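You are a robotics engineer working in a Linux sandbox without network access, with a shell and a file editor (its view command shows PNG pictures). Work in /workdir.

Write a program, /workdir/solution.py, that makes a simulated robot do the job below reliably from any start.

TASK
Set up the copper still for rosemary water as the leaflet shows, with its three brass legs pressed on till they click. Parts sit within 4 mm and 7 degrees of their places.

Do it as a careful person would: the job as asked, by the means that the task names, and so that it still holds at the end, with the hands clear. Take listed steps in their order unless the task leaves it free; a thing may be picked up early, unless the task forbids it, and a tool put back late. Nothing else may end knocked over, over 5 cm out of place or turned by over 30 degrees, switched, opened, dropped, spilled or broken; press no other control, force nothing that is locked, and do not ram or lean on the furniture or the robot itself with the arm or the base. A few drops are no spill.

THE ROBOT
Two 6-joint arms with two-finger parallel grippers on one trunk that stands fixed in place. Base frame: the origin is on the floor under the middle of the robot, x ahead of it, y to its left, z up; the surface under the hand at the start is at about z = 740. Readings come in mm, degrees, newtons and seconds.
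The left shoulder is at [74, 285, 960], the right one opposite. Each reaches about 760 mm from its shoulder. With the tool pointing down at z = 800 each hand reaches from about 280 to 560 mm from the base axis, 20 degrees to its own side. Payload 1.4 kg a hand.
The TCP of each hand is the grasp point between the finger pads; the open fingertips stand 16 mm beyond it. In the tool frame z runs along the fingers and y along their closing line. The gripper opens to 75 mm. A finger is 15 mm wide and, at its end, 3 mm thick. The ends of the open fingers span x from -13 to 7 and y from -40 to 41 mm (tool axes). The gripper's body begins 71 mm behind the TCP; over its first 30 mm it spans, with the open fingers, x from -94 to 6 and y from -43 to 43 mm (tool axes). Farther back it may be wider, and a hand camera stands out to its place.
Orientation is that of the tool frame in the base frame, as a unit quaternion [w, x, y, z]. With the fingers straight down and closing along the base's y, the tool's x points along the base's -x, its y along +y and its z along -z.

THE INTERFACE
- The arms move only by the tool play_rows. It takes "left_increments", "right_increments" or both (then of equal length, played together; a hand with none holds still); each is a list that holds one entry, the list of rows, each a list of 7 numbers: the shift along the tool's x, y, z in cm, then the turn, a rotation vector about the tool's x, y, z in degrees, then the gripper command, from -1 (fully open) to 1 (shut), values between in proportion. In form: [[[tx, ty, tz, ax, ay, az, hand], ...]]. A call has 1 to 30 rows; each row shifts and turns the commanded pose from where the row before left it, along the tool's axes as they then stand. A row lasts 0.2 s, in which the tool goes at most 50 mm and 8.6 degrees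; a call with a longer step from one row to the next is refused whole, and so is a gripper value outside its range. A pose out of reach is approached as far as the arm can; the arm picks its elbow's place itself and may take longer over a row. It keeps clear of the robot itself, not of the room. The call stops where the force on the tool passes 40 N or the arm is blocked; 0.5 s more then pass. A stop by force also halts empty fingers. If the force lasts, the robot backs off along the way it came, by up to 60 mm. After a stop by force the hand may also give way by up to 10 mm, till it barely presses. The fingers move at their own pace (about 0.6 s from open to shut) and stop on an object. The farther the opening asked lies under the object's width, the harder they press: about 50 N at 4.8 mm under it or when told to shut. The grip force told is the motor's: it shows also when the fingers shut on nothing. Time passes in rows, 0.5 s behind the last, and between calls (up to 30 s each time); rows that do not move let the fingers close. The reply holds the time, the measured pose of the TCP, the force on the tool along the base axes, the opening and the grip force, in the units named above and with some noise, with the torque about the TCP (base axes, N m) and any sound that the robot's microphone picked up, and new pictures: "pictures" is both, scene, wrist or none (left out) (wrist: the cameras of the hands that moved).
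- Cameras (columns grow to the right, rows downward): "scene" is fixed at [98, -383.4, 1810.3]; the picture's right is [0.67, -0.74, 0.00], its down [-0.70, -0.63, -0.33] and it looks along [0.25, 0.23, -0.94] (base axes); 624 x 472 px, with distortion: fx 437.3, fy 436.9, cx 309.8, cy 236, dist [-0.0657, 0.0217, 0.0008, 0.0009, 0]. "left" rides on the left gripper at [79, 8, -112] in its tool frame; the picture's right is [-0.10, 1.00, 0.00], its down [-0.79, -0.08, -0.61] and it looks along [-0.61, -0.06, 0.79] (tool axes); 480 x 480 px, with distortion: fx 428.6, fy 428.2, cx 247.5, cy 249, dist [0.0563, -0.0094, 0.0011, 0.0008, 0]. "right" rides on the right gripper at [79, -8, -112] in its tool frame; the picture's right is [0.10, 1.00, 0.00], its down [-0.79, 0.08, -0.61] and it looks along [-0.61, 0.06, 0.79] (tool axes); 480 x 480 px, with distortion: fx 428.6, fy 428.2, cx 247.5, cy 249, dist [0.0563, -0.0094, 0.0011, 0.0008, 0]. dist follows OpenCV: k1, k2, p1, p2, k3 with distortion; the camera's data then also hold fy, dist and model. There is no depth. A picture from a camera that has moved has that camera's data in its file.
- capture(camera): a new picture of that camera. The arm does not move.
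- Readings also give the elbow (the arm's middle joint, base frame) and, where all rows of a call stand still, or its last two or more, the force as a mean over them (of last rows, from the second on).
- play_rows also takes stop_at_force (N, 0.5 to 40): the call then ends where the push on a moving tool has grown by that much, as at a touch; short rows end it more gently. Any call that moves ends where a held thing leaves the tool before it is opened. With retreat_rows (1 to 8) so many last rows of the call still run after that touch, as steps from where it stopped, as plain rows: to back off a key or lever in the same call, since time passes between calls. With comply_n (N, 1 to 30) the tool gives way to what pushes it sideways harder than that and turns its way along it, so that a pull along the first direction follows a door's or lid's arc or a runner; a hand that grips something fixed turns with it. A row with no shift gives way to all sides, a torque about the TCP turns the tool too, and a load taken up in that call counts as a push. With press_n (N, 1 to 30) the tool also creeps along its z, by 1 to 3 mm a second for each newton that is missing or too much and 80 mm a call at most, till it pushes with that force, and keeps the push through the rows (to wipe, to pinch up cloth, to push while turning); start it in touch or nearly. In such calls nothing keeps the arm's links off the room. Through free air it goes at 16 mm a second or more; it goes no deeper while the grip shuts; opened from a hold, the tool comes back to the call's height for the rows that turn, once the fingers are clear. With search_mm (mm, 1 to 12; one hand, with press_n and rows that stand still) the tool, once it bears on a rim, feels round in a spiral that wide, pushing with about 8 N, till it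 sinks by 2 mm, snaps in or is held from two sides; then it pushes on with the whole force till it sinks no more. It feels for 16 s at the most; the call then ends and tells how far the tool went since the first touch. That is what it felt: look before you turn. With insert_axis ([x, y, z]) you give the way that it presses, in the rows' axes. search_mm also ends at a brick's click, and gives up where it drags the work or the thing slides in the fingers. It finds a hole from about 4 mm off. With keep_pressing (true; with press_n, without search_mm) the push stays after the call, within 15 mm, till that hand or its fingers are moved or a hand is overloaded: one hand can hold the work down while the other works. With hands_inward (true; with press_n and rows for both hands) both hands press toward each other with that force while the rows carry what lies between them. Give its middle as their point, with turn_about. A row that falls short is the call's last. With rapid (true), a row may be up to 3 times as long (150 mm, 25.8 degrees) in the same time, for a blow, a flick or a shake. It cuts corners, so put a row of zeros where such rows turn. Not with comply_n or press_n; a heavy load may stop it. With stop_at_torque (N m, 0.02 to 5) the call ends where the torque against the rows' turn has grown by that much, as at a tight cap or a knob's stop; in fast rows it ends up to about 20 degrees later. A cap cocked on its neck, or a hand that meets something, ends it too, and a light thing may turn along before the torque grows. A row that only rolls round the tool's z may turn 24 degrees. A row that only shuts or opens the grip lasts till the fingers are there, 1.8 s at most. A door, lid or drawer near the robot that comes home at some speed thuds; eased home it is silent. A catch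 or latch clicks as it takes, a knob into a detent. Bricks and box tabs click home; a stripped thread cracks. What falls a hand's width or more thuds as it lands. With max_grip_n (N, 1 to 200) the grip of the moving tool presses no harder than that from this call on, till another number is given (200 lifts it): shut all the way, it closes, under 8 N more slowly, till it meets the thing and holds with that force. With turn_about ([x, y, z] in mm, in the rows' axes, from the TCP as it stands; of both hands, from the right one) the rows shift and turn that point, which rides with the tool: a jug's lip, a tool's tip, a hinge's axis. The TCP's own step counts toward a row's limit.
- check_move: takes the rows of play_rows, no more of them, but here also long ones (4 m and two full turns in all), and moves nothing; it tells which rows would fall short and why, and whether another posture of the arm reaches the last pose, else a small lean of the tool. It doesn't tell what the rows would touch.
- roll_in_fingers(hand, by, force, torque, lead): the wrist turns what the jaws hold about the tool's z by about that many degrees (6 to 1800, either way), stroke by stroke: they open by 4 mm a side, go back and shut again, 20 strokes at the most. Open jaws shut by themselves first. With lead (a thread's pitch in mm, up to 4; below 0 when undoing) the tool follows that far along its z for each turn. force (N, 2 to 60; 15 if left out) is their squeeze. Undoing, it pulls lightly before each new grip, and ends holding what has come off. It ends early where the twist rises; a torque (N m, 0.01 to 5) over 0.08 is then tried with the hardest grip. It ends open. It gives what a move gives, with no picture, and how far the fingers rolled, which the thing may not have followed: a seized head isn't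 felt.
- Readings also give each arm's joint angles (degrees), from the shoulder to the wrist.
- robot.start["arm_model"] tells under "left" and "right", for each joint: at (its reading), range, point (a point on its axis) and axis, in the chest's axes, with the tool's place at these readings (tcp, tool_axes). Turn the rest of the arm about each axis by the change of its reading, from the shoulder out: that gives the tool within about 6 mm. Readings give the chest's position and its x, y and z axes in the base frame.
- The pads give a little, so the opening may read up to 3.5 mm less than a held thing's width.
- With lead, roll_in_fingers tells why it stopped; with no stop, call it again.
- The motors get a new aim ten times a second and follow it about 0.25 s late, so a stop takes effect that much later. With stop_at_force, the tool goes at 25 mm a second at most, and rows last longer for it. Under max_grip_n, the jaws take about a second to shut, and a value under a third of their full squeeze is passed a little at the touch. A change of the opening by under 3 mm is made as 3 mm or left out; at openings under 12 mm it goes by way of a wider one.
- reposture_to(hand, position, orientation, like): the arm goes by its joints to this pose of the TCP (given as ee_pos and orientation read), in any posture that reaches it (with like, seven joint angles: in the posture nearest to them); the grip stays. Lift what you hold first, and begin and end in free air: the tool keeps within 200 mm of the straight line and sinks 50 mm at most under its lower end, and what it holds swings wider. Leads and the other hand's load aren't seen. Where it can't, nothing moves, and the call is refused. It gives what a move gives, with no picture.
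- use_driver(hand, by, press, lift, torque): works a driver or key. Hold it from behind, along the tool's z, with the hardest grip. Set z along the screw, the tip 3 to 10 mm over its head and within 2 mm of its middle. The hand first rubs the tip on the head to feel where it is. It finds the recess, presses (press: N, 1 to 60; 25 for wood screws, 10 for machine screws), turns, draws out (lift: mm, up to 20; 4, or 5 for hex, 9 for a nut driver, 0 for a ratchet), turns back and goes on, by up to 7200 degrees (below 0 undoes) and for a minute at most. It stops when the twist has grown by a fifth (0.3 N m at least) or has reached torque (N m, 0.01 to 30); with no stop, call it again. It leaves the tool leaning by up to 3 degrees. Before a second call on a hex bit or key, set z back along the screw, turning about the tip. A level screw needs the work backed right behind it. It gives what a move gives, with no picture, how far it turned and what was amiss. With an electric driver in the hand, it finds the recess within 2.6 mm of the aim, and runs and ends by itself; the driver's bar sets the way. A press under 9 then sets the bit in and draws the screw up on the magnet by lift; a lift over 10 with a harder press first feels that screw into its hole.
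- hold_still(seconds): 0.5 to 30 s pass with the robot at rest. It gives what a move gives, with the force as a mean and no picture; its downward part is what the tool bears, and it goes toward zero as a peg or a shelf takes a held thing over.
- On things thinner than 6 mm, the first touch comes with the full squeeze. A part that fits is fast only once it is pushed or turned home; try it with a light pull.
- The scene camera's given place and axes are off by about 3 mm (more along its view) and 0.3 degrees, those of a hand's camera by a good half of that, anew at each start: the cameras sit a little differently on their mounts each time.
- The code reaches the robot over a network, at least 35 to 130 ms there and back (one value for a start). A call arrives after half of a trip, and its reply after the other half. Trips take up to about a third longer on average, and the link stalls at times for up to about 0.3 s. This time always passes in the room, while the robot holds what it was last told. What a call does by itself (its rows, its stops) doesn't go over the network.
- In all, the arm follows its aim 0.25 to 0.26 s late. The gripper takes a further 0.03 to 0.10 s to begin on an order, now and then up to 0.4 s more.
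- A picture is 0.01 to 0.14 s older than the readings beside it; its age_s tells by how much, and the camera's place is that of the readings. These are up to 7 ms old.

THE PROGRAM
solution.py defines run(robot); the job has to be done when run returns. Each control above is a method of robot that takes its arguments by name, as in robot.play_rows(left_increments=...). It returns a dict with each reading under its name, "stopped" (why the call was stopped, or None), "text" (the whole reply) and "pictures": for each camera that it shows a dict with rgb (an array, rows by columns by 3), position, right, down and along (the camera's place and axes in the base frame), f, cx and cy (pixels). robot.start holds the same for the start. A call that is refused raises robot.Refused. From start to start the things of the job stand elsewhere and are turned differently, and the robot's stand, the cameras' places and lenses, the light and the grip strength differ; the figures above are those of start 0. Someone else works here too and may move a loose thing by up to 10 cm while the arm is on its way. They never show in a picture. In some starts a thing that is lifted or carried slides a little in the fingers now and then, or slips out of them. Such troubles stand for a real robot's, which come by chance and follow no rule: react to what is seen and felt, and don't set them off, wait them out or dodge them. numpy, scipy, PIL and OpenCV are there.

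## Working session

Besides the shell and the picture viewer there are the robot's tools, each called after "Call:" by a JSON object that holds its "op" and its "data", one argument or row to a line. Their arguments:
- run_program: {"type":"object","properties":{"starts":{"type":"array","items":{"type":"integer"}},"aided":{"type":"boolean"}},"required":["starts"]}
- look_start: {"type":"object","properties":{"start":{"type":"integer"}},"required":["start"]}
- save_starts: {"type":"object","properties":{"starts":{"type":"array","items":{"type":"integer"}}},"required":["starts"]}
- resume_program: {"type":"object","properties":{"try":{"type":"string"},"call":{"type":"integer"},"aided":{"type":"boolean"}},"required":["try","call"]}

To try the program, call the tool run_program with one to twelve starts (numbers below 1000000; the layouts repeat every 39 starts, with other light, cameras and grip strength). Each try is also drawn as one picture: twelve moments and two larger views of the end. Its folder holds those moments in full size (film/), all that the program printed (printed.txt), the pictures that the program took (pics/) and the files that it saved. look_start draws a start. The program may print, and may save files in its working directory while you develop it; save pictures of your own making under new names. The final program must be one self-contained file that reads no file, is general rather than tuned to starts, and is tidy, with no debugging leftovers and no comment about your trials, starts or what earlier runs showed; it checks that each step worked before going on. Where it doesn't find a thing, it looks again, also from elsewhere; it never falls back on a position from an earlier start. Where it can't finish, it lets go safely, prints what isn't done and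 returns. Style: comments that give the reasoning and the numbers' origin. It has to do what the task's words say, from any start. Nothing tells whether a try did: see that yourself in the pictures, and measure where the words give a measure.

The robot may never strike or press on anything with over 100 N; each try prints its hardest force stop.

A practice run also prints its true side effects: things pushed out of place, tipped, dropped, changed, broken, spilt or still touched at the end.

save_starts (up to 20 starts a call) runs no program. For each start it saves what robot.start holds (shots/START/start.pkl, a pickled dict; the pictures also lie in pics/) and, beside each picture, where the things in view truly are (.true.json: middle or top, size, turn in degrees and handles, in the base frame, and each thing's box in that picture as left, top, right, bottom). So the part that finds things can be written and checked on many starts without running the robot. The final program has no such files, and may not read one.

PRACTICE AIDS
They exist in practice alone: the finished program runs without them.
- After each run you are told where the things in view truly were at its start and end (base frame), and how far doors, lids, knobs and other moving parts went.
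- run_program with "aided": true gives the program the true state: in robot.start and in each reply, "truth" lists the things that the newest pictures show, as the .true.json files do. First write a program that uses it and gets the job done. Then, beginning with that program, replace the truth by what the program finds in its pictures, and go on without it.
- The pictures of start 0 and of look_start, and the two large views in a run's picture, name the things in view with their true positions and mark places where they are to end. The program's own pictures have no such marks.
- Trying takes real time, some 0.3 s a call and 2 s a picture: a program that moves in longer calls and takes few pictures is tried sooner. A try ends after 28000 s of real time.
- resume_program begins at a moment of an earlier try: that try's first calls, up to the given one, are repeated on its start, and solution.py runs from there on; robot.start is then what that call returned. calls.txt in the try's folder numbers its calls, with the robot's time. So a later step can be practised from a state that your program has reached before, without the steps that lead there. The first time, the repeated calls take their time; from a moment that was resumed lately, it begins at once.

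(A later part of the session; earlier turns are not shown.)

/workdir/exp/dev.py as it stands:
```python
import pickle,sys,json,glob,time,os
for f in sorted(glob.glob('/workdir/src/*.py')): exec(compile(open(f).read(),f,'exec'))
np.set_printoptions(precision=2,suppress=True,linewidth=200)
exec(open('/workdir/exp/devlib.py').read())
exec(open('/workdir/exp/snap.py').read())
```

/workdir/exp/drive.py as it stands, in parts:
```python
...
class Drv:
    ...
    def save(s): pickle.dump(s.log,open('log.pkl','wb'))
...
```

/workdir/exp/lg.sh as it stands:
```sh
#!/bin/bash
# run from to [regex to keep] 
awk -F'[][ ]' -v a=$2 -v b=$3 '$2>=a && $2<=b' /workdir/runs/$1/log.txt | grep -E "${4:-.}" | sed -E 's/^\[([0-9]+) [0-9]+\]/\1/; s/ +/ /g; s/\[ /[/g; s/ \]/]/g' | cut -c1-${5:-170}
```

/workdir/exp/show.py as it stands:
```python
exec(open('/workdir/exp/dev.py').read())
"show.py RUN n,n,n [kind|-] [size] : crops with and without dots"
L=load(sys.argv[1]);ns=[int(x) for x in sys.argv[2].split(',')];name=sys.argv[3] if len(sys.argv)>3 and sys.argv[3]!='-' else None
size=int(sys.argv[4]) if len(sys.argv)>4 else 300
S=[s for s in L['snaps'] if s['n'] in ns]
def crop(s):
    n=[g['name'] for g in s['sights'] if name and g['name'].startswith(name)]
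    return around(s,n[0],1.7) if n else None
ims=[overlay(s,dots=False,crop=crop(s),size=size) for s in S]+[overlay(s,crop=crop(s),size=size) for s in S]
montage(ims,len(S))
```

Call:
{"op": "run_program", "data": {
  "starts": [217,226,227,228,229,230,231,232,233,234],
  "aided": true
}}

```text
start 217: the program ran to its end; ended at 2549 s after 1282 calls; force stops 0; side effects: none; picture: runs/040_start217/film.png
truly, at the start (base frame, mm): still plinth middle [393.0, -90.0, 764.0], turned -90.0 degrees; copper boiler middle [453.0, 132.0, 783.0], turned -90.0 degrees; red seal middle [338.0, 135.0, 753.0], turned -90.0 degrees; copper column middle [490.0, 300.0, 779.0], turned 156.0 degrees; herb basket middle [246.0, 142.0, 780.0], turned -90.0 degrees; red seal middle [256.0, 282.0, 753.0], turned -99.0 degrees; copper dome middle [389.0, 238.0, 779.0], turned -152.0 degrees; blue bottle middle [207.0, -129.0, 775.0], turned 116.0 degrees; drip cone middle [304.0, -444.0, 764.0], turned -131.0 degrees; cooler cradle middle [450.0, -322.0, 756.0], turned -90.0 degrees; copper cooler middle [481.0, -464.0, 778.0], turned 131.0 degrees; copper coil middle [223.0, -516.0, 787.0], turned -97.0 degrees; arched pipe middle [253.0, -90.0, 785.0], turned -90.0 degrees; dial thermometer middle [345.0, -523.0, 755.0], turned 81.0 degrees; brass leg middle [333.0, -280.0, 798.0], turned -90.0 degrees; brass leg middle [333.0, -326.0, 798.0], turned -90.0 degrees
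truly, at the end (base frame, mm): still plinth middle [393.0, -90.0, 764.0], turned -90.0 degrees; copper boiler middle [393.0, -22.0, 803.0], turned -113.0 degrees; red seal middle [393.0, -22.0, 835.0], turned -102.0 degrees; copper column middle [394.0, -23.0, 860.0], turned 113.0 degrees; red seal middle [394.0, -23.0, 888.0], turned -92.0 degrees; copper dome middle [394.0, -24.0, 913.0], turned 180.0 degrees; cooler cradle middle [393.0, -163.0, 869.0], turned -90.0 degrees; copper cooler middle [393.0, -155.0, 895.0], turned -172.0 degrees; copper coil middle [393.0, -155.0, 898.0], turned 63.0 degrees; arched pipe middle [393.0, -90.0, 967.0], turned -90.0 degrees; dial thermometer middle [393.0, -90.0, 1002.0], turned 157.0 degrees; brass leg middle [393.0, -202.0, 819.0], turned -73.0 degrees; brass leg middle [353.0, -133.0, 819.0], turned -44.0 degrees; still kit board middle [358.0, -90.0, 754.0], turned -90.0 degrees
drop bottle [ 204. -135.  834.]
bottle: injected
  at 312
drop seal [376.  60. 874.]
lower seal: injected
  at 419
drip cone: the drip cone is not where it was
  at 508
drop leg [ 350. -264.  847.]
leg 1: injected
  at 805
drop coil [ 326. -438.  937.]
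coil: injected
  at 1098
undone: []

start 226: the program ran to its end; ended at 2445 s after 1226 calls; force stops 0; side effects: none; picture: runs/040_start226/film.png
truly, at the start (base frame, mm): still plinth middle [443.0, -140.0, 764.0], turned -90.0 degrees; copper boiler middle [503.0, 82.0, 783.0], turned -90.0 degrees; red seal middle [360.0, 104.0, 753.0], turned 132.0 degrees; copper column middle [574.0, 338.0, 765.0], turned -15.0 degrees; herb basket middle [279.0, 91.0, 780.0], turned 90.0 degrees; red seal middle [304.0, 275.0, 751.0], turned 97.0 degrees; copper dome middle [393.0, 289.0, 771.0], turned 69.0 degrees; blue bottle middle [327.0, -350.0, 775.0], turned -54.0 degrees; drip cone middle [357.0, -568.0, 756.0], turned 102.0 degrees; cooler cradle middle [500.0, -372.0, 756.0], turned -90.0 degrees; copper cooler middle [483.0, -565.0, 774.0], turned 5.0 degrees; copper coil middle [565.0, -474.0, 795.0], turned -111.0 degrees; arched pipe middle [303.0, -140.0, 785.0], turned -90.0 degrees; dial thermometer middle [265.0, -561.0, 755.0], turned -4.0 degrees; brass leg middle [383.0, -330.0, 798.0], turned -90.0 degrees; brass leg middle [383.0, -376.0, 798.0], turned -90.0 degrees
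truly, at the end (base frame, mm): still plinth middle [443.0, -140.0, 764.0], turned -90.0 degrees; copper boiler middle [444.0, -73.0, 803.0], turned -116.0 degrees; red seal middle [444.0, -73.0, 835.0], turned 104.0 degrees; copper column middle [444.0, -73.0, 860.0], turned -146.0 degrees; red seal middle [445.0, -73.0, 888.0], turned 50.0 degrees; copper dome middle [445.0, -73.0, 913.0], turned 33.0 degrees; cooler cradle middle [443.0, -213.0, 869.0], turned -89.0 degrees; copper cooler middle [442.0, -206.0, 895.0], turned 58.0 degrees; copper coil middle [442.0, -207.0, 898.0], turned -84.0 degrees; arched pipe middle [444.0, -140.0, 967.0], turned -91.0 degrees; dial thermometer middle [444.0, -139.0, 1002.0], turned 90.0 degrees; brass leg middle [403.0, -183.0, 819.0], turned -59.0 degrees; still kit board middle [408.0, -140.0, 754.0], turned -90.0 degrees
drop bottle [ 322. -338.  810.]
bottle: injected
  at 269
drop drip cone [ 378. -557.  814.]
drip cone: injected
  at 401
drop leg [ 408. -325.  837.]
leg 1: injected
  at 688
drop pipe [ 338. -153.  886.]
pipe: injected
  at 1037
pipe: no hand can bring the pipe to its place
  at 1080
undone: []

start 227: the program ran to its end; ended at 3073 s after 1574 calls; force stops 0; side effects: none; picture: runs/040_start227/film.png
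truly, at the start (base frame, mm): still plinth middle [458.0, -31.0, 764.0], turned 86.0 degrees; copper boiler middle [553.0, 182.0, 783.0], turned -90.0 degrees; red seal middle [438.0, 185.0, 753.0], turned -90.0 degrees; copper column middle [580.0, 279.0, 779.0], turned -62.0 degrees; herb basket middle [346.0, 192.0, 780.0], turned -90.0 degrees; red seal middle [390.0, 270.0, 753.0], turned -52.0 degrees; copper dome middle [404.0, 389.0, 771.0], turned 67.0 degrees; blue bottle middle [301.0, -53.0, 775.0], turned 145.0 degrees; drip cone middle [290.0, -400.0, 756.0], turned -71.0 degrees; cooler cradle middle [526.0, -287.0, 756.0], turned -97.0 degrees; copper cooler middle [547.0, -475.0, 770.0], turned 170.0 degrees; copper coil middle [361.0, -365.0, 795.0], turned 71.0 degrees; arched pipe middle [353.0, -40.0, 785.0], turned -90.0 degrees; dial thermometer middle [388.0, -458.0, 755.0], turned -126.0 degrees; brass leg middle [433.0, -230.0, 798.0], turned -90.0 degrees; brass leg middle [433.0, -276.0, 798.0], turned -90.0 degrees
truly, at the end (base frame, mm): still plinth middle [458.0, -31.0, 764.0], turned 86.0 degrees; copper boiler middle [455.0, -100.0, 803.0], turned -119.0 degrees; red seal middle [455.0, -100.0, 835.0], turned -111.0 degrees; copper column middle [455.0, -100.0, 860.0], turned -109.0 degrees; red seal middle [455.0, -100.0, 888.0], turned -82.0 degrees; copper dome middle [454.0, -100.0, 913.0], turned 12.0 degrees; cooler cradle middle [469.0, 32.0, 869.0], turned -34.0 degrees; copper cooler middle [463.0, 36.0, 895.0], turned -126.0 degrees; copper coil middle [464.0, 36.0, 898.0], turned 8.0 degrees; arched pipe middle [459.0, -32.0, 967.0], turned -94.0 degrees; dial thermometer middle [459.0, -32.0, 1002.0], turned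 -63.0 degrees; brass leg middle [501.0, 9.0, 819.0], turned 179.0 degrees; brass leg middle [466.0, 81.0, 819.0], turned -47.0 degrees; brass leg middle [422.0, 15.0, 819.0], turned -46.0 degrees
drop drip cone [ 301. -368.  865.]
drip cone: injected
  at 352
drip cone: the drip cone lies otherwise than it seemed
  at 386
drop drip cone [ 272. -357.  795.]
drip cone: injected
  at 406
drip cone: the fingers do not get round the drip cone
  at 452
drip cone: the fingers do not get round the drip cone
  at 494
drop leg [ 477. -218.  910.]
leg 1: injected
  at 875
drop coil [ 470. -297.  899.]
coil: injected
  at 1216
coil: the fingers do not get round the coil
  at 1258
coil: the fingers do not get round the coil
  at 1303
coil: the fingers do not get round the coil
  at 1349
undone: []

start 228: the program ran to its end; ended at 2437 s after 1208 calls; force stops 1, the hardest at 41 N; side effects: none; picture: runs/040_start228/film.png
truly, at the start (base frame, mm): still plinth middle [425.0, -82.0, 764.0], turned -109.0 degrees; copper boiler middle [453.0, 132.0, 783.0], turned -90.0 degrees; red seal middle [338.0, 135.0, 753.0], turned -90.0 degrees; copper column middle [490.0, 393.0, 765.0], turned 180.0 degrees; herb basket middle [228.0, 144.0, 780.0], turned 176.0 degrees; red seal middle [210.0, 292.0, 752.0], turned 118.0 degrees; copper dome middle [363.0, 245.0, 779.0], turned -90.0 degrees; blue bottle middle [200.0, -101.0, 775.0], turned -21.0 degrees; drip cone middle [275.0, -500.0, 756.0], turned 56.0 degrees; cooler cradle middle [450.0, -322.0, 756.0], turned -90.0 degrees; copper cooler middle [512.0, -439.0, 778.0], turned 13.0 degrees; copper coil middle [380.0, -471.0, 795.0], turned -128.0 degrees; arched pipe middle [253.0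, -90.0, 785.0], turned -90.0 degrees; dial thermometer middle [210.0, -381.0, 763.0], turned -114.0 degrees; brass leg middle [333.0, -280.0, 798.0], turned -90.0 degrees; brass leg middle [333.0, -326.0, 798.0], turned -90.0 degrees
truly, at the end (base frame, mm): still plinth middle [425.0, -82.0, 764.0], turned -109.0 degrees; copper boiler middle [448.0, -18.0, 803.0], turned -106.0 degrees; red seal middle [448.0, -18.0, 835.0], turned -96.0 degrees; copper column middle [449.0, -19.0, 860.0], turned 78.0 degrees; red seal middle [449.0, -19.0, 888.0], turned 177.0 degrees; copper dome middle [449.0, -19.0, 913.0], turned -123.0 degrees; blue bottle middle [404.0, -144.0, 795.0], turned -42.0 degrees; cooler cradle middle [400.0, -151.0, 869.0], turned -109.0 degrees; copper cooler middle [402.0, -144.0, 895.0], turned 59.0 degrees; copper coil middle [402.0, -143.0, 898.0], turned -132.0 degrees; arched pipe middle [426.0, -81.0, 967.0], turned -111.0 degrees; dial thermometer middle [426.0, -81.0, 1002.0], turned 94.0 degrees; brass leg middle [388.0, -188.0, 819.0], turned -71.0 degrees; brass leg middle [373.0, -110.0, 819.0], turned -45.0 degrees; still kit board middle [358.0, -90.0, 754.0], turned -90.0 degrees
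drop bottle [ 205. -100.  854.]
bottle: injected
  at 285
herb basket: the herb basket is not where it was
  at 564
drop leg [ 343. -263.  837.]
leg 1: injected
  at 687
drop coil [ 433. -405.  931.]
coil: injected
  at 977
coil: the right arm stopped: stopped in row 7 (right hand): the force on the tool passed its limit at 41 N (the readings are from after the stop); the commanded pose is now the measured one
  at 1016
drop pipe [281. -87. 852.]
pipe: injected
  at 1085
undone: []

start 229: the program ran to its end; ended at 2407 s after 1207 calls; force stops 0; side effects: none; picture: runs/040_start229/film.png
truly, at the start (base frame, mm): still plinth middle [481.0, 58.0, 764.0], turned -82.0 degrees; copper boiler middle [503.0, 282.0, 783.0], turned -90.0 degrees; red seal middle [388.0, 285.0, 753.0], turned -90.0 degrees; copper column middle [388.0, 526.0, 765.0], turned 2.0 degrees; herb basket middle [296.0, 292.0, 780.0], turned -90.0 degrees; red seal middle [295.0, 366.0, 753.0], turned -29.0 degrees; copper dome middle [539.0, 490.0, 771.0], turned -54.0 degrees; blue bottle middle [251.0, -135.0, 775.0], turned -146.0 degrees; drip cone middle [426.0, -369.0, 756.0], turned 142.0 degrees; cooler cradle middle [500.0, -172.0, 756.0], turned -90.0 degrees; copper cooler middle [548.0, -293.0, 778.0], turned -155.0 degrees; copper coil middle [240.0, -208.0, 787.0], turned 113.0 degrees; arched pipe middle [303.0, 60.0, 785.0], turned -90.0 degrees; dial thermometer middle [351.0, -370.0, 755.0], turned 25.0 degrees; brass leg middle [383.0, -130.0, 798.0], turned -90.0 degrees; brass leg middle [383.0, -176.0, 798.0], turned -90.0 degrees
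truly, at the end (base frame, mm): still plinth middle [481.0, 58.0, 764.0], turned -82.0 degrees; copper boiler middle [472.0, 126.0, 803.0], turned -114.0 degrees; red seal middle [472.0, 125.0, 835.0], turned -104.0 degrees; copper column middle [473.0, 125.0, 860.0], turned -177.0 degrees; red seal middle [473.0, 124.0, 888.0], turned -106.0 degrees; copper dome middle [473.0, 124.0, 913.0], turned -106.0 degrees; blue bottle middle [490.0, -6.0, 795.0], turned -150.0 degrees; cooler cradle middle [491.0, -14.0, 869.0], turned -82.0 degrees; copper cooler middle [490.0, -6.0, 895.0], turned -141.0 degrees; copper coil middle [491.0, -7.0, 898.0], turned 172.0 degrees; arched pipe middle [482.0, 58.0, 967.0], turned -82.0 degrees; dial thermometer middle [483.0, 59.0, 1002.0], turned 116.0 degrees; brass leg middle [496.0, -53.0, 819.0], turned -88.0 degrees; brass leg middle [447.0, 10.0, 819.0], turned -58.0 degrees
drop bottle [ 306. -110.  852.]
bottle: injected
  at 257
drop dome [552. 424. 830.]
dome: injected
  at 618
drop cooler [ 530. -197.  863.]
cooler: injected
  at 931
drop pipe [397.  45. 929.]
pipe: injected
  at 1085
undone: []

start 230: the program ran to its end; ended at 2468 s after 1233 calls; force stops 0; side effects: none; picture: runs/040_start230/film.png
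truly, at the start (base frame, mm): still plinth middle [435.0, 70.0, 764.0], turned -86.0 degrees; copper boiler middle [453.0, 282.0, 783.0], turned -90.0 degrees; red seal middle [338.0, 285.0, 753.0], turned -90.0 degrees; copper column middle [310.0, 484.0, 771.0], turned 43.0 degrees; herb basket middle [264.0, 324.0, 780.0], turned -47.0 degrees; red seal middle [268.0, 395.0, 753.0], turned -90.0 degrees; copper dome middle [419.0, 479.0, 775.0], turned 108.0 degrees; drip cone middle [302.0, -220.0, 759.0], turned 136.0 degrees; cooler cradle middle [450.0, -172.0, 756.0], turned -90.0 degrees; copper cooler middle [500.0, -372.0, 770.0], turned 179.0 degrees; copper coil middle [301.0, -293.0, 769.0], turned 172.0 degrees; arched pipe middle [253.0, 60.0, 785.0], turned -90.0 degrees; dial thermometer middle [422.0, -340.0, 753.0], turned -24.0 degrees; brass leg middle [333.0, -130.0, 798.0], turned -90.0 degrees; brass leg middle [333.0, -176.0, 798.0], turned -90.0 degrees; brass leg middle [333.0, -222.0, 798.0], turned -90.0 degrees
truly, at the end (base frame, mm): still plinth middle [435.0, 70.0, 764.0], turned -86.0 degrees; copper boiler middle [431.0, 138.0, 803.0], turned -114.0 degrees; red seal middle [431.0, 138.0, 835.0], turned -102.0 degrees; copper column middle [432.0, 138.0, 860.0], turned 87.0 degrees; red seal middle [432.0, 137.0, 888.0], turned 174.0 degrees; copper dome middle [431.0, 137.0, 913.0], turned 41.0 degrees; blue bottle middle [440.0, 4.0, 795.0], turned 102.0 degrees; drip cone middle [441.0, 5.0, 827.0], turned -107.0 degrees; cooler cradle middle [440.0, -2.0, 869.0], turned -85.0 degrees; copper cooler middle [439.0, 5.0, 895.0], turned -124.0 degrees; copper coil middle [439.0, 5.0, 898.0], turned 172.0 degrees; arched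 pipe middle [436.0, 71.0, 967.0], turned -87.0 degrees; dial thermometer middle [436.0, 71.0, 1002.0], turned -46.0 degrees; brass leg middle [478.0, 30.0, 819.0], turned -63.0 degrees; brass leg middle [399.0, 24.0, 819.0], turned -60.0 degrees
drop seal [384. 267. 823.]
lower seal: injected
  at 372
drop column [311. 469. 824.]
column: injected
  at 507
drop dome [443. 432. 857.]
dome: injected
  at 704
drop coil [ 318. -264.  814.]
coil: injected
  at 1064
undone: []

start 231: the program ran to its end; ended at 2681 s after 1322 calls; force stops 0; side effects: none; picture: runs/040_start231/film.png
truly, at the start (base frame, mm): still plinth middle [393.0, -90.0, 764.0], turned -90.0 degrees; copper boiler middle [453.0, 132.0, 783.0], turned -90.0 degrees; red seal middle [317.0, 161.0, 753.0], turned 163.0 degrees; copper column middle [598.0, 261.0, 765.0], turned -88.0 degrees; herb basket middle [235.0, 159.0, 780.0], turned 141.0 degrees; copper dome middle [242.0, 420.0, 764.0], turned -117.0 degrees; blue bottle middle [222.0, 31.0, 775.0], turned 93.0 degrees; drip cone middle [527.0, -466.0, 756.0], turned -66.0 degrees; cooler cradle middle [450.0, -322.0, 756.0], turned -90.0 degrees; copper cooler middle [457.0, -470.0, 778.0], turned 82.0 degrees; copper coil middle [362.0, -518.0, 787.0], turned 101.0 degrees; arched pipe middle [253.0, -90.0, 785.0], turned -90.0 degrees; dial thermometer middle [306.0, -455.0, 763.0], turned -123.0 degrees; brass leg middle [333.0, -280.0, 798.0], turned -90.0 degrees; brass leg middle [333.0, -326.0, 798.0], turned -90.0 degrees; brass leg middle [333.0, -372.0, 798.0], turned -90.0 degrees
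truly, at the end (base frame, mm): still plinth middle [393.0, -90.0, 764.0], turned -90.0 degrees; copper boiler middle [394.0, -23.0, 803.0], turned -112.0 degrees; red seal middle [394.0, -23.0, 835.0], turned 142.0 degrees; copper column middle [395.0, -23.0, 860.0], turned -37.0 degrees; red seal middle [395.0, -23.0, 888.0], turned -145.0 degrees; copper dome middle [396.0, -23.0, 913.0], turned -102.0 degrees; cooler cradle middle [392.0, -163.0, 869.0], turned -90.0 degrees; copper cooler middle [393.0, -156.0, 895.0], turned 138.0 degrees; copper coil middle [394.0, -155.0, 898.0], turned 174.0 degrees; arched pipe middle [395.0, -89.0, 967.0], turned -91.0 degrees; dial thermometer middle [395.0, -89.0, 1002.0], turned -47.0 degrees; brass leg middle [393.0, -202.0, 819.0], turned -73.0 degrees; brass leg middle [353.0, -133.0, 819.0], turned -49.0 degrees; still kit board middle [358.0, -90.0, 754.0], turned -90.0 degrees
drop drip cone [ 537. -441.  831.]
drip cone: injected
  at 390
drop drip cone [ 538. -448.  828.]
drip cone: injected
  at 438
drop coil [ 373. -474.  870.]
coil: injected
  at 998
drop pipe [292. -55. 908.]
pipe: injected
  at 1097
pipe: no hand can bring the pipe to its place
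  at 1142
pipe: the fingers do not get round the pipe
  at 1193
undone: []

start 232: the program ran to its end; ended at 2442 s after 1249 calls; force stops 0; side effects: none; picture: runs/040_start232/film.png
truly, at the start (base frame, mm): still plinth middle [606.0, -47.0, 764.0], turned 95.0 degrees; copper boiler middle [603.0, 182.0, 783.0], turned -90.0 degrees; red seal middle [488.0, 185.0, 753.0], turned -90.0 degrees; copper column middle [649.0, 392.0, 771.0], turned -9.0 degrees; herb basket middle [396.0, 192.0, 780.0], turned -90.0 degrees; red seal middle [461.0, 381.0, 750.0], turned 76.0 degrees; copper dome middle [351.0, 299.0, 779.0], turned 170.0 degrees; blue bottle middle [373.0, -202.0, 775.0], turned -108.0 degrees; drip cone middle [359.0, -306.0, 764.0], turned 131.0 degrees; cooler cradle middle [584.0, -272.0, 756.0], turned 112.0 degrees; copper cooler middle [661.0, -471.0, 774.0], turned 128.0 degrees; copper coil middle [531.0, -451.0, 787.0], turned 68.0 degrees; arched pipe middle [403.0, -40.0, 785.0], turned -90.0 degrees; dial thermometer middle [416.0, -436.0, 763.0], turned -101.0 degrees; brass leg middle [483.0, -230.0, 798.0], turned -90.0 degrees; brass leg middle [483.0, -276.0, 798.0], turned -90.0 degrees
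truly, at the end (base frame, mm): still plinth middle [606.0, -47.0, 764.0], turned 95.0 degrees; copper boiler middle [613.0, -115.0, 803.0], turned -102.0 degrees; red seal middle [613.0, -114.0, 835.0], turned -130.0 degrees; copper column middle [614.0, -114.0, 860.0], turned -53.0 degrees; red seal middle [613.0, -114.0, 888.0], turned -29.0 degrees; copper dome middle [614.0, -113.0, 913.0], turned 125.0 degrees; blue bottle middle [601.0, 18.0, 795.0], turned -71.0 degrees; drip cone middle [601.0, 18.0, 827.0], turned 159.0 degrees; cooler cradle middle [600.0, 27.0, 869.0], turned 95.0 degrees; copper cooler middle [601.0, 21.0, 895.0], turned -159.0 degrees; copper coil middle [601.0, 21.0, 898.0], turned 112.0 degrees; arched pipe middle [607.0, -46.0, 967.0], turned -84.0 degrees; dial thermometer middle [608.0, -46.0, 1002.0], turned -47.0 degrees; brass leg middle [596.0, 65.0, 819.0], turned -76.0 degrees; brass leg middle [563.0, -7.0, 819.0], turned -58.0 degrees; brass leg middle [642.0, 0.0, 819.0], turned -62.0 degrees
drop bottle [ 383. -195.  822.]
bottle: injected
  at 248
drop herb basket [426. 178. 833.]
herb basket: injected
  at 490
upper seal: the left arm stopped: stopped in row 6 (left hand): the held thing left the tool; the commanded pose is now the measured one
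  at 591
drop leg [ 514. -194.  855.]
leg 1: injected
  at 721
drop thermometer [ 501. -395.  840.]
thermometer: injected
  at 1145
undone: []

start 233: the program ran to its end; ended at 2627 s after 1312 calls; force stops 0; side effects: none; picture: runs/040_start233/film.png
truly, at the start (base frame, mm): still plinth middle [430.0, -97.0, 764.0], turned 106.0 degrees; copper boiler middle [503.0, 132.0, 783.0], turned -90.0 degrees; red seal middle [388.0, 135.0, 753.0], turned -90.0 degrees; copper column middle [347.0, 341.0, 771.0], turned -62.0 degrees; herb basket middle [301.0, 159.0, 780.0], turned -131.0 degrees; red seal middle [563.0, 312.0, 750.0], turned 35.0 degrees; copper dome middle [466.0, 331.0, 775.0], turned 7.0 degrees; blue bottle middle [276.0, -309.0, 775.0], turned 68.0 degrees; drip cone middle [482.0, -515.0, 756.0], turned 50.0 degrees; cooler cradle middle [504.0, -338.0, 756.0], turned 166.0 degrees; copper cooler middle [564.0, -456.0, 778.0], turned -108.0 degrees; copper coil middle [336.0, -554.0, 761.0], turned -6.0 degrees; arched pipe middle [303.0, -90.0, 785.0], turned -90.0 degrees; brass leg middle [383.0, -280.0, 798.0], turned -90.0 degrees; brass leg middle [383.0, -326.0, 798.0], turned -90.0 degrees; brass leg middle [383.0, -372.0, 798.0], turned -90.0 degrees
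truly, at the end (base frame, mm): still plinth middle [430.0, -97.0, 764.0], turned 106.0 degrees; copper boiler middle [451.0, -163.0, 803.0], turned -119.0 degrees; copper column middle [451.0, -163.0, 860.0], turned -153.0 degrees; red seal middle [451.0, -162.0, 888.0], turned -24.0 degrees; copper dome middle [451.0, -162.0, 913.0], turned -33.0 degrees; blue bottle middle [412.0, -34.0, 795.0], turned 95.0 degrees; drip cone middle [413.0, -34.0, 827.0], turned 123.0 degrees; cooler cradle middle [407.0, -39.0, 869.0], turned -134.0 degrees; copper cooler middle [413.0, -33.0, 895.0], turned -45.0 degrees; copper coil middle [414.0, -33.0, 898.0], turned 32.0 degrees; arched pipe middle [432.0, -97.0, 967.0], turned -73.0 degrees; dial thermometer middle [432.0, -97.0, 1002.0], turned 23.0 degrees; brass leg middle [399.0, 11.0, 819.0], turned -65.0 degrees; brass leg middle [380.0, -67.0, 819.0], turned -60.0 degrees; brass leg middle [456.0, -44.0, 819.0], turned -45.0 degrees
bottle: the bottle is not where it was
  at 251
drop dome [474. 299. 824.]
dome: injected
  at 642
drop leg [ 382. -275.  844.]
leg 1: injected
  at 736
drop leg [ 381. -276.  838.]
leg 1: injected
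  at 778
cradle: the right arm stopped: stopped in row 8 (right hand): the held thing left the tool; the commanded pose is now the measured one
  at 980
drop coil [ 456. -436.  910.]
coil: injected
  at 1116
undone: []

start 234: the program ran to its end; ended at 3116 s after 1509 calls; force stops 0; side effects: none; picture: runs/040_start234/film.png
truly, at the start (base frame, mm): still plinth middle [393.0, -140.0, 764.0], turned -90.0 degrees; copper boiler middle [453.0, 82.0, 783.0], turned -90.0 degrees; red seal middle [338.0, 85.0, 753.0], turned -90.0 degrees; copper column middle [458.0, 195.0, 779.0], turned -90.0 degrees; herb basket middle [246.0, 92.0, 780.0], turned -90.0 degrees; copper dome middle [224.0, 246.0, 779.0], turned 71.0 degrees; drip cone middle [250.0, -562.0, 756.0], turned -133.0 degrees; cooler cradle middle [415.0, -347.0, 756.0], turned 98.0 degrees; copper cooler middle [532.0, -441.0, 776.0], turned 40.0 degrees; copper coil middle [321.0, -498.0, 795.0], turned -16.0 degrees; arched pipe middle [253.0, -140.0, 785.0], turned -90.0 degrees; dial thermometer middle [253.0, -437.0, 763.0], turned 12.0 degrees; brass leg middle [333.0, -330.0, 798.0], turned -90.0 degrees; brass leg middle [333.0, -376.0, 798.0], turned -90.0 degrees; brass leg middle [333.0, -422.0, 798.0], turned -90.0 degrees; still kit board middle [358.0, -140.0, 754.0], turned -90.0 degrees
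truly, at the end (base frame, mm): still plinth middle [393.0, -140.0, 764.0], turned -90.0 degrees; copper boiler middle [393.0, -73.0, 803.0], turned -107.0 degrees; red seal middle [393.0, -73.0, 835.0], turned -95.0 degrees; copper column middle [393.0, -73.0, 860.0], turned -125.0 degrees; red seal middle [394.0, -74.0, 888.0], turned 99.0 degrees; copper dome middle [394.0, -73.0, 913.0], turned 20.0 degrees; cooler cradle middle [387.0, -202.0, 869.0], turned 150.0 degrees; copper cooler middle [393.0, -205.0, 895.0], turned 68.0 degrees; copper coil middle [394.0, -205.0, 898.0], turned 29.0 degrees; arched pipe middle [394.0, -139.0, 967.0], turned -90.0 degrees; dial thermometer middle [394.0, -139.0, 1002.0], turned 84.0 degrees; brass leg middle [353.0, -183.0, 819.0], turned -71.0 degrees; brass leg middle [393.0, -252.0, 819.0], turned -61.0 degrees; still kit board middle [358.0, -140.0, 754.0], turned -90.0 degrees
drop drip cone [ 267. -546.  821.]
drip cone: injected
  at 405
dome: the right arm stopped: stopped in row 5 (right hand): the held thing left the tool; the commanded pose is now the measured one
  at 658
drop leg [ 340. -325.  830.]
leg 1: injected
  at 744
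leg 3: the leg lies otherwise than it seemed
  at 871
leg 3: no hand can bring the leg 3 to its place
  at 880
leg 3: no hand can bring the leg 3 to its place
  at 918
leg 3: no hand can bring the leg 3 to its place
  at 951
leg 3: the cradle is not where it was
  at 974
leg 3: the fingers do not get round the leg
  at 1025
leg 3: the fingers do not get round the leg
  at 1069
drop thermometer [ 401. -301.  946.]
thermometer: injected
  at 1425
undone: []
```

```bash
cd /workdir; for r in runs/040_start*; do echo $r $(grep -oE "(SURVEY|END) cpu [0-9]+ rss [0-9]+" $r/log.txt); done; P='plan|TROUB|finds|shift|reach|released'; exp/lg.sh 040_start227 352 560 "$P" 170; echo; exp/lg.sh 040_start227 1216 1420 "$P" 170; echo; exp/lg.sh 040_start228 977 1040 "$P" 170;  echo; exp/lg.sh 040_start231 1097 1240 "$P" 170; echo; exp/lg.sh 040_start234 740 1140 "$P" 170
```

```text
runs/040_start217 SURVEY cpu 124 rss 359 END cpu 193 rss 359
runs/040_start226 SURVEY cpu 104 rss 313 END cpu 176 rss 319
runs/040_start227 SURVEY cpu 99 rss 314 END cpu 238 rss 314
runs/040_start228 SURVEY cpu 104 rss 339 END cpu 182 rss 349
runs/040_start229 SURVEY cpu 102 rss 322 END cpu 171 rss 322
runs/040_start230 SURVEY cpu 129 rss 343 END cpu 194 rss 354
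runs/040_start231 SURVEY cpu 114 rss 331 END cpu 202 rss 331
runs/040_start232 SURVEY cpu 92 rss 310 END cpu 166 rss 310
runs/040_start233 SURVEY cpu 113 rss 319 END cpu 192 rss 320
runs/040_start234 SURVEY cpu 126 rss 346 END cpu 272 rss 346
352 TROUBLE injected
380 finds drip cone 0.76/159 [273. -363. 753.] 65; drip cone 0.51/59 [267. -362. 759.] 174; drip cone 0.50/67 [262. -353. 759.] 135; drip cone 0.48/63 [261. -366. 751.] 3
380 plan drip cone 14.3 left 70 32 21 False [273.13 -362.76 752.64]
386 TROUBLE the drip cone lies otherwise than it seemed
386 plan drip cone 20.46 right -70 32 4 False [273.54 -362.88 751.85]
399 reach [1.06 0.77 0.69]
406 TROUBLE injected
428 finds drip cone 0.78/282 [297. -362. 759.] 58; drip cone 0.47/62 [297. -359. 760.] 81; drip cone 0.42/57 [299. -372. 762.] 80; drip cone 0.40/61 [308. -366. 757.] 67;
428 plan drip cone 16.5 right 50 32 23 False [296.65 -361.57 759.]
441 reach [1.09 2.74 -3.49]
444 reach [-0.6 -2.43 -3.51]
447 reach [1.21 5. -3.21]
450 reach [-1.26 2.43 -3.03]
452 TROUBLE the fingers do not get round the drip cone
473 finds drip cone 0.77/309 [296. -362. 759.] 58; drip cone 0.65/174 [296. -362. 760.] 67; drip cone 0.49/108 [298. -371. 764.] 81; drip cone 0.42/65 [309. -365. 757.] 5
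473 plan drip cone 13.95 right 50 32 22 False [295.95 -361.62 758.59]
483 reach [1.27 2.28 -3.01]
486 reach [0.08 1.67 -3.02]
489 reach [1.46 -0.11 -2.89]
492 reach [0.56 1.36 -2.91]
494 TROUBLE the fingers do not get round the drip cone
514 finds drip cone 0.77/318 [296. -362. 759.] 58; drip cone 0.46/82 [295. -363. 759.] 78; drip cone 0.42/68 [305. -364. 760.] 93; drip cone 0.40/81 [305. -366. 757.] 78;
514 plan drip cone 17.09 right 70 32 19 False [295.74 -361.61 758.79]
524 reach [0.31 0.95 -0.65]

1216 TROUBLE injected
1235 finds coil 0.71/124 [381. -352. 769.] 89;
1235 plan coil 16.74 left 40 16 22 False [381.29 -352.45 768.93]
1247 reach [2.56 1.42 -4.93]
1250 reach [1.51 1.58 -4.85]
1253 reach [-0.36 3.18 -4.01]
1256 reach [0.2 3.12 -3.93]
1258 TROUBLE the fingers do not get round the coil
1280 finds coil 0.68/187 [382. -354. 768.] 89;
1280 plan coil 15.76 left -50 16 9 False [382.29 -353.76 768.46]
1292 reach [-0.64 1.44 -4.96]
1295 reach [0.25 2.45 -4.15]
1298 reach [0.87 1.24 -4.54]
1301 reach [0.72 3.06 -3.25]
1303 TROUBLE the fingers do not get round the coil
1327 finds coil 0.69/260 [382. -354. 769.] 90;
1327 plan coil 16.43 left -50 16 9 False [382.12 -354.38 768.67]
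1338 reach [-1.21 2.3 -5.09]
1341 reach [1.54 1.28 -4.27]
1344 reach [1.51 2.73 -3.33]
1347 reach [0.49 2.1 -4.]
1349 TROUBLE the fingers do not get round the coil
1373 finds coil 0.68/247 [382. -355. 769.] 90;
1373 plan coil 16.45 left 60 16 22 False [382.16 -354.64 768.72]
1385 reach [-1.45 -0.65 -2.8]
1388 reach [-0.56 1.31 -1.78]

977 TROUBLE injected
996 finds coil 0.49/85 [395. -358. 767.] 84;
996 plan coil 11.24 right 40 16 17 False [394.55 -357.53 766.51]
1008 reach [0.77 -5.02 -4.24]
1011 reach [0.86 -5.93 -4.04]
1016 TROUBLE the right arm stopped: stopped in row 7 (right hand): the force on the tool passed its limit at 41 N (the readings are from after the stop); the commanded po
1016 plan coil 11.58 right -40 16 6 False [395.38 -357.49 766.62]
1028 reach [-1.68 0.76 -1.4]
1031 reach [1.74 0.18 0.87]

1097 TROUBLE injected
1124 finds pipe 0.59/267 [312. -53. 766.] 64;
1124 shift left 32 [292.13 -121.64 763.66] [0.21 0.15 -0.97] [0.57 -0.82 0.] [292.13 -121.64 766.66] [292.13 -1.64 766.74]
1135 reach [0.18 0.69 -1.85]
1142 TROUBLE no hand can bring the pipe to its place
1172 finds pipe 0.70/282 [271. 64. 755.] 92;
1172 plan pipe 10.51 left 50 14 18 False [271.41 63.99 754.55]
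1182 reach [-2.63 -2.03 -4.51]
1185 reach [-3.03 -3.08 -4.72]
1188 reach [-0.59 -0.92 -3.31]
1191 reach [-7.97 0.67 -0.99]
1193 TROUBLE the fingers do not get round the pipe
1210 finds pipe 0.70/307 [271. 64. 755.] 92;
1210 plan pipe 10.63 right 90 14 18 False [271.18 64.04 754.96]
1223 reach [1.12 -0.42 0.49]

744 TROUBLE injected
777 finds leg 0.64/178 [390. -300. 754.] 89; leg 0.41/68 [383. -305. 748.] 95; leg 0.10/-1 [396. -297. 751.] 83;
777 plan leg 1 6.05 right 30 14 23 False [333.68 -374.2 798.37]
787 reach [-2.68 1.23 -2.01]
790 reach [-0.3 -0.13 -1.02]
822 released leg 1 [1.2 0.58 0.82]
822 plan leg 2 7.05 right 10 14 22 False [333.91 -420.25 798.29]
835 reach [-0.56 0.81 -1.64]
865 released leg 2 [1.48 0.95 0.92]
865 plan leg 3 26.66 right 90 14 18 True [389.82 -300.42 753.07]
871 TROUBLE the leg lies otherwise than it seemed
871 shift right 24 [370.77 -309.53 760.82] [0.68 0.19 -0.71] [-0.27 0.96 0.] [370.77 -309.53 785.82] [490.77 -309.53 767.84]
880 TROUBLE no hand can bring the leg 3 to its place
900 finds leg 0.56/79 [390. -300. 752.] 89; leg 0.56/84 [390. -300. 752.] 89; leg 0.35/30 [390. -301. 747.] 91;
900 shift right 0 [444.03 -282.93 762.32] [0.17 0.3 -0.94] [0.87 -0.5 0.] [405.03 -282.93 762.32] [314.03 -282.93 762.32]
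909 reach [-1.21 1.39 -1.14]
912 reach [-1.05 1.23 -0.77]
918 TROUBLE no hand can bring the leg 3 to its place
936 finds leg 0.56/83 [382. -301. 752.] 91; leg 0.45/50 [375. -305. 751.] 88;
936 shift right 24 [355.72 -314.7 763.92] [0. 0. -1.] [-0.17 0.99 0.] [355.72 -314.7 766.92] [286.44 -354.7 770.5]
944 reach [-0.14 0.54 -1.65]
951 TROUBLE no hand can bring the leg 3 to its place
971 finds leg 0.66/79 [319. -349. 754.] 89; leg 0.47/40 [319. -349. 750.] 88;
971 plan leg 3 11.97 right 70 14 18 False [318.92 -349.22 753.52]
974 TROUBLE the cradle is not where it was
1004 finds cradle 0.66/852 [426. -388. 756.] 0;
1004 plan leg 3 11.72 right 70 14 18 False [319.71 -349.13 753.68]
1014 reach [-0.7 0.46 -4.33]
1017 reach [0.23 -0.17 -4.69]
1020 reach [-0.18 -1.57 -4.46]
1023 reach [-1.58 0.72 -3.69]
1025 TROUBLE the fingers do not get round the leg
1048 finds leg 0.67/173 [320. -349. 753.] 89; leg 0.58/121 [311. -351. 753.] 90;
1048 plan leg 3 13.48 right 70 14 18 False [320.06 -349.1 752.82]
1058 reach [-1.52 -1.72 -4.89]
1061 reach [-1.29 -0.07 -5.32]
1064 reach [-1.66 -0.17 -4.93]
1067 reach [-0.06 -0.89 -5.72]
1069 TROUBLE the fingers do not get round the leg
1092 finds leg 0.68/169 [320. -349. 753.] 89; leg 0.59/122 [311. -351. 753.] 90;
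1096 finds leg 0.68/200 [320. -349. 753.] 90; leg 0.68/207 [320. -349. 753.] 90; leg 0.56/117 [318. -350. 751.] 89; leg 0.51/112 [319. -350. 750.] 89;
1096 plan leg 3 14.61 right 70 14 18 False [320.02 -349.23 753.08]
1106 reach [-1.82 -0.72 -2.01]
1109 reach [-1.78 0.11 -0.99]
```

```bash
cd /workdir; python exp/show.py 040_start227 441,489,1247,1298,1388 - 380; cp v/o.png v/o1.png; python exp/show.py 040_start234 1014,1067,1109 - 380;  cp v/o.png v/o2.png; python exp/show.py 040_start228 1008,1011 - 380; cp v/o.png v/o3.png; python exp/show.py 040_start231 1182,1191 - 380; cp v/o.png v/o4.png; python -c "
from PIL import Image
ims=[Image.open('v/o%d.png'%i) for i in (1,2,3,4)]
W=Image.new('RGB',(380*6,380*2))
x=0;y=0
for im in ims:
    n=im.width//380
    for k in range(n):
        W.paste(im.crop((380*k,380,380*k+380,760)),(x*380,y*380));x+=1
        if x==6:x=0;y+=1
W.save('v/o.png')"
```

```text
(no output)
```

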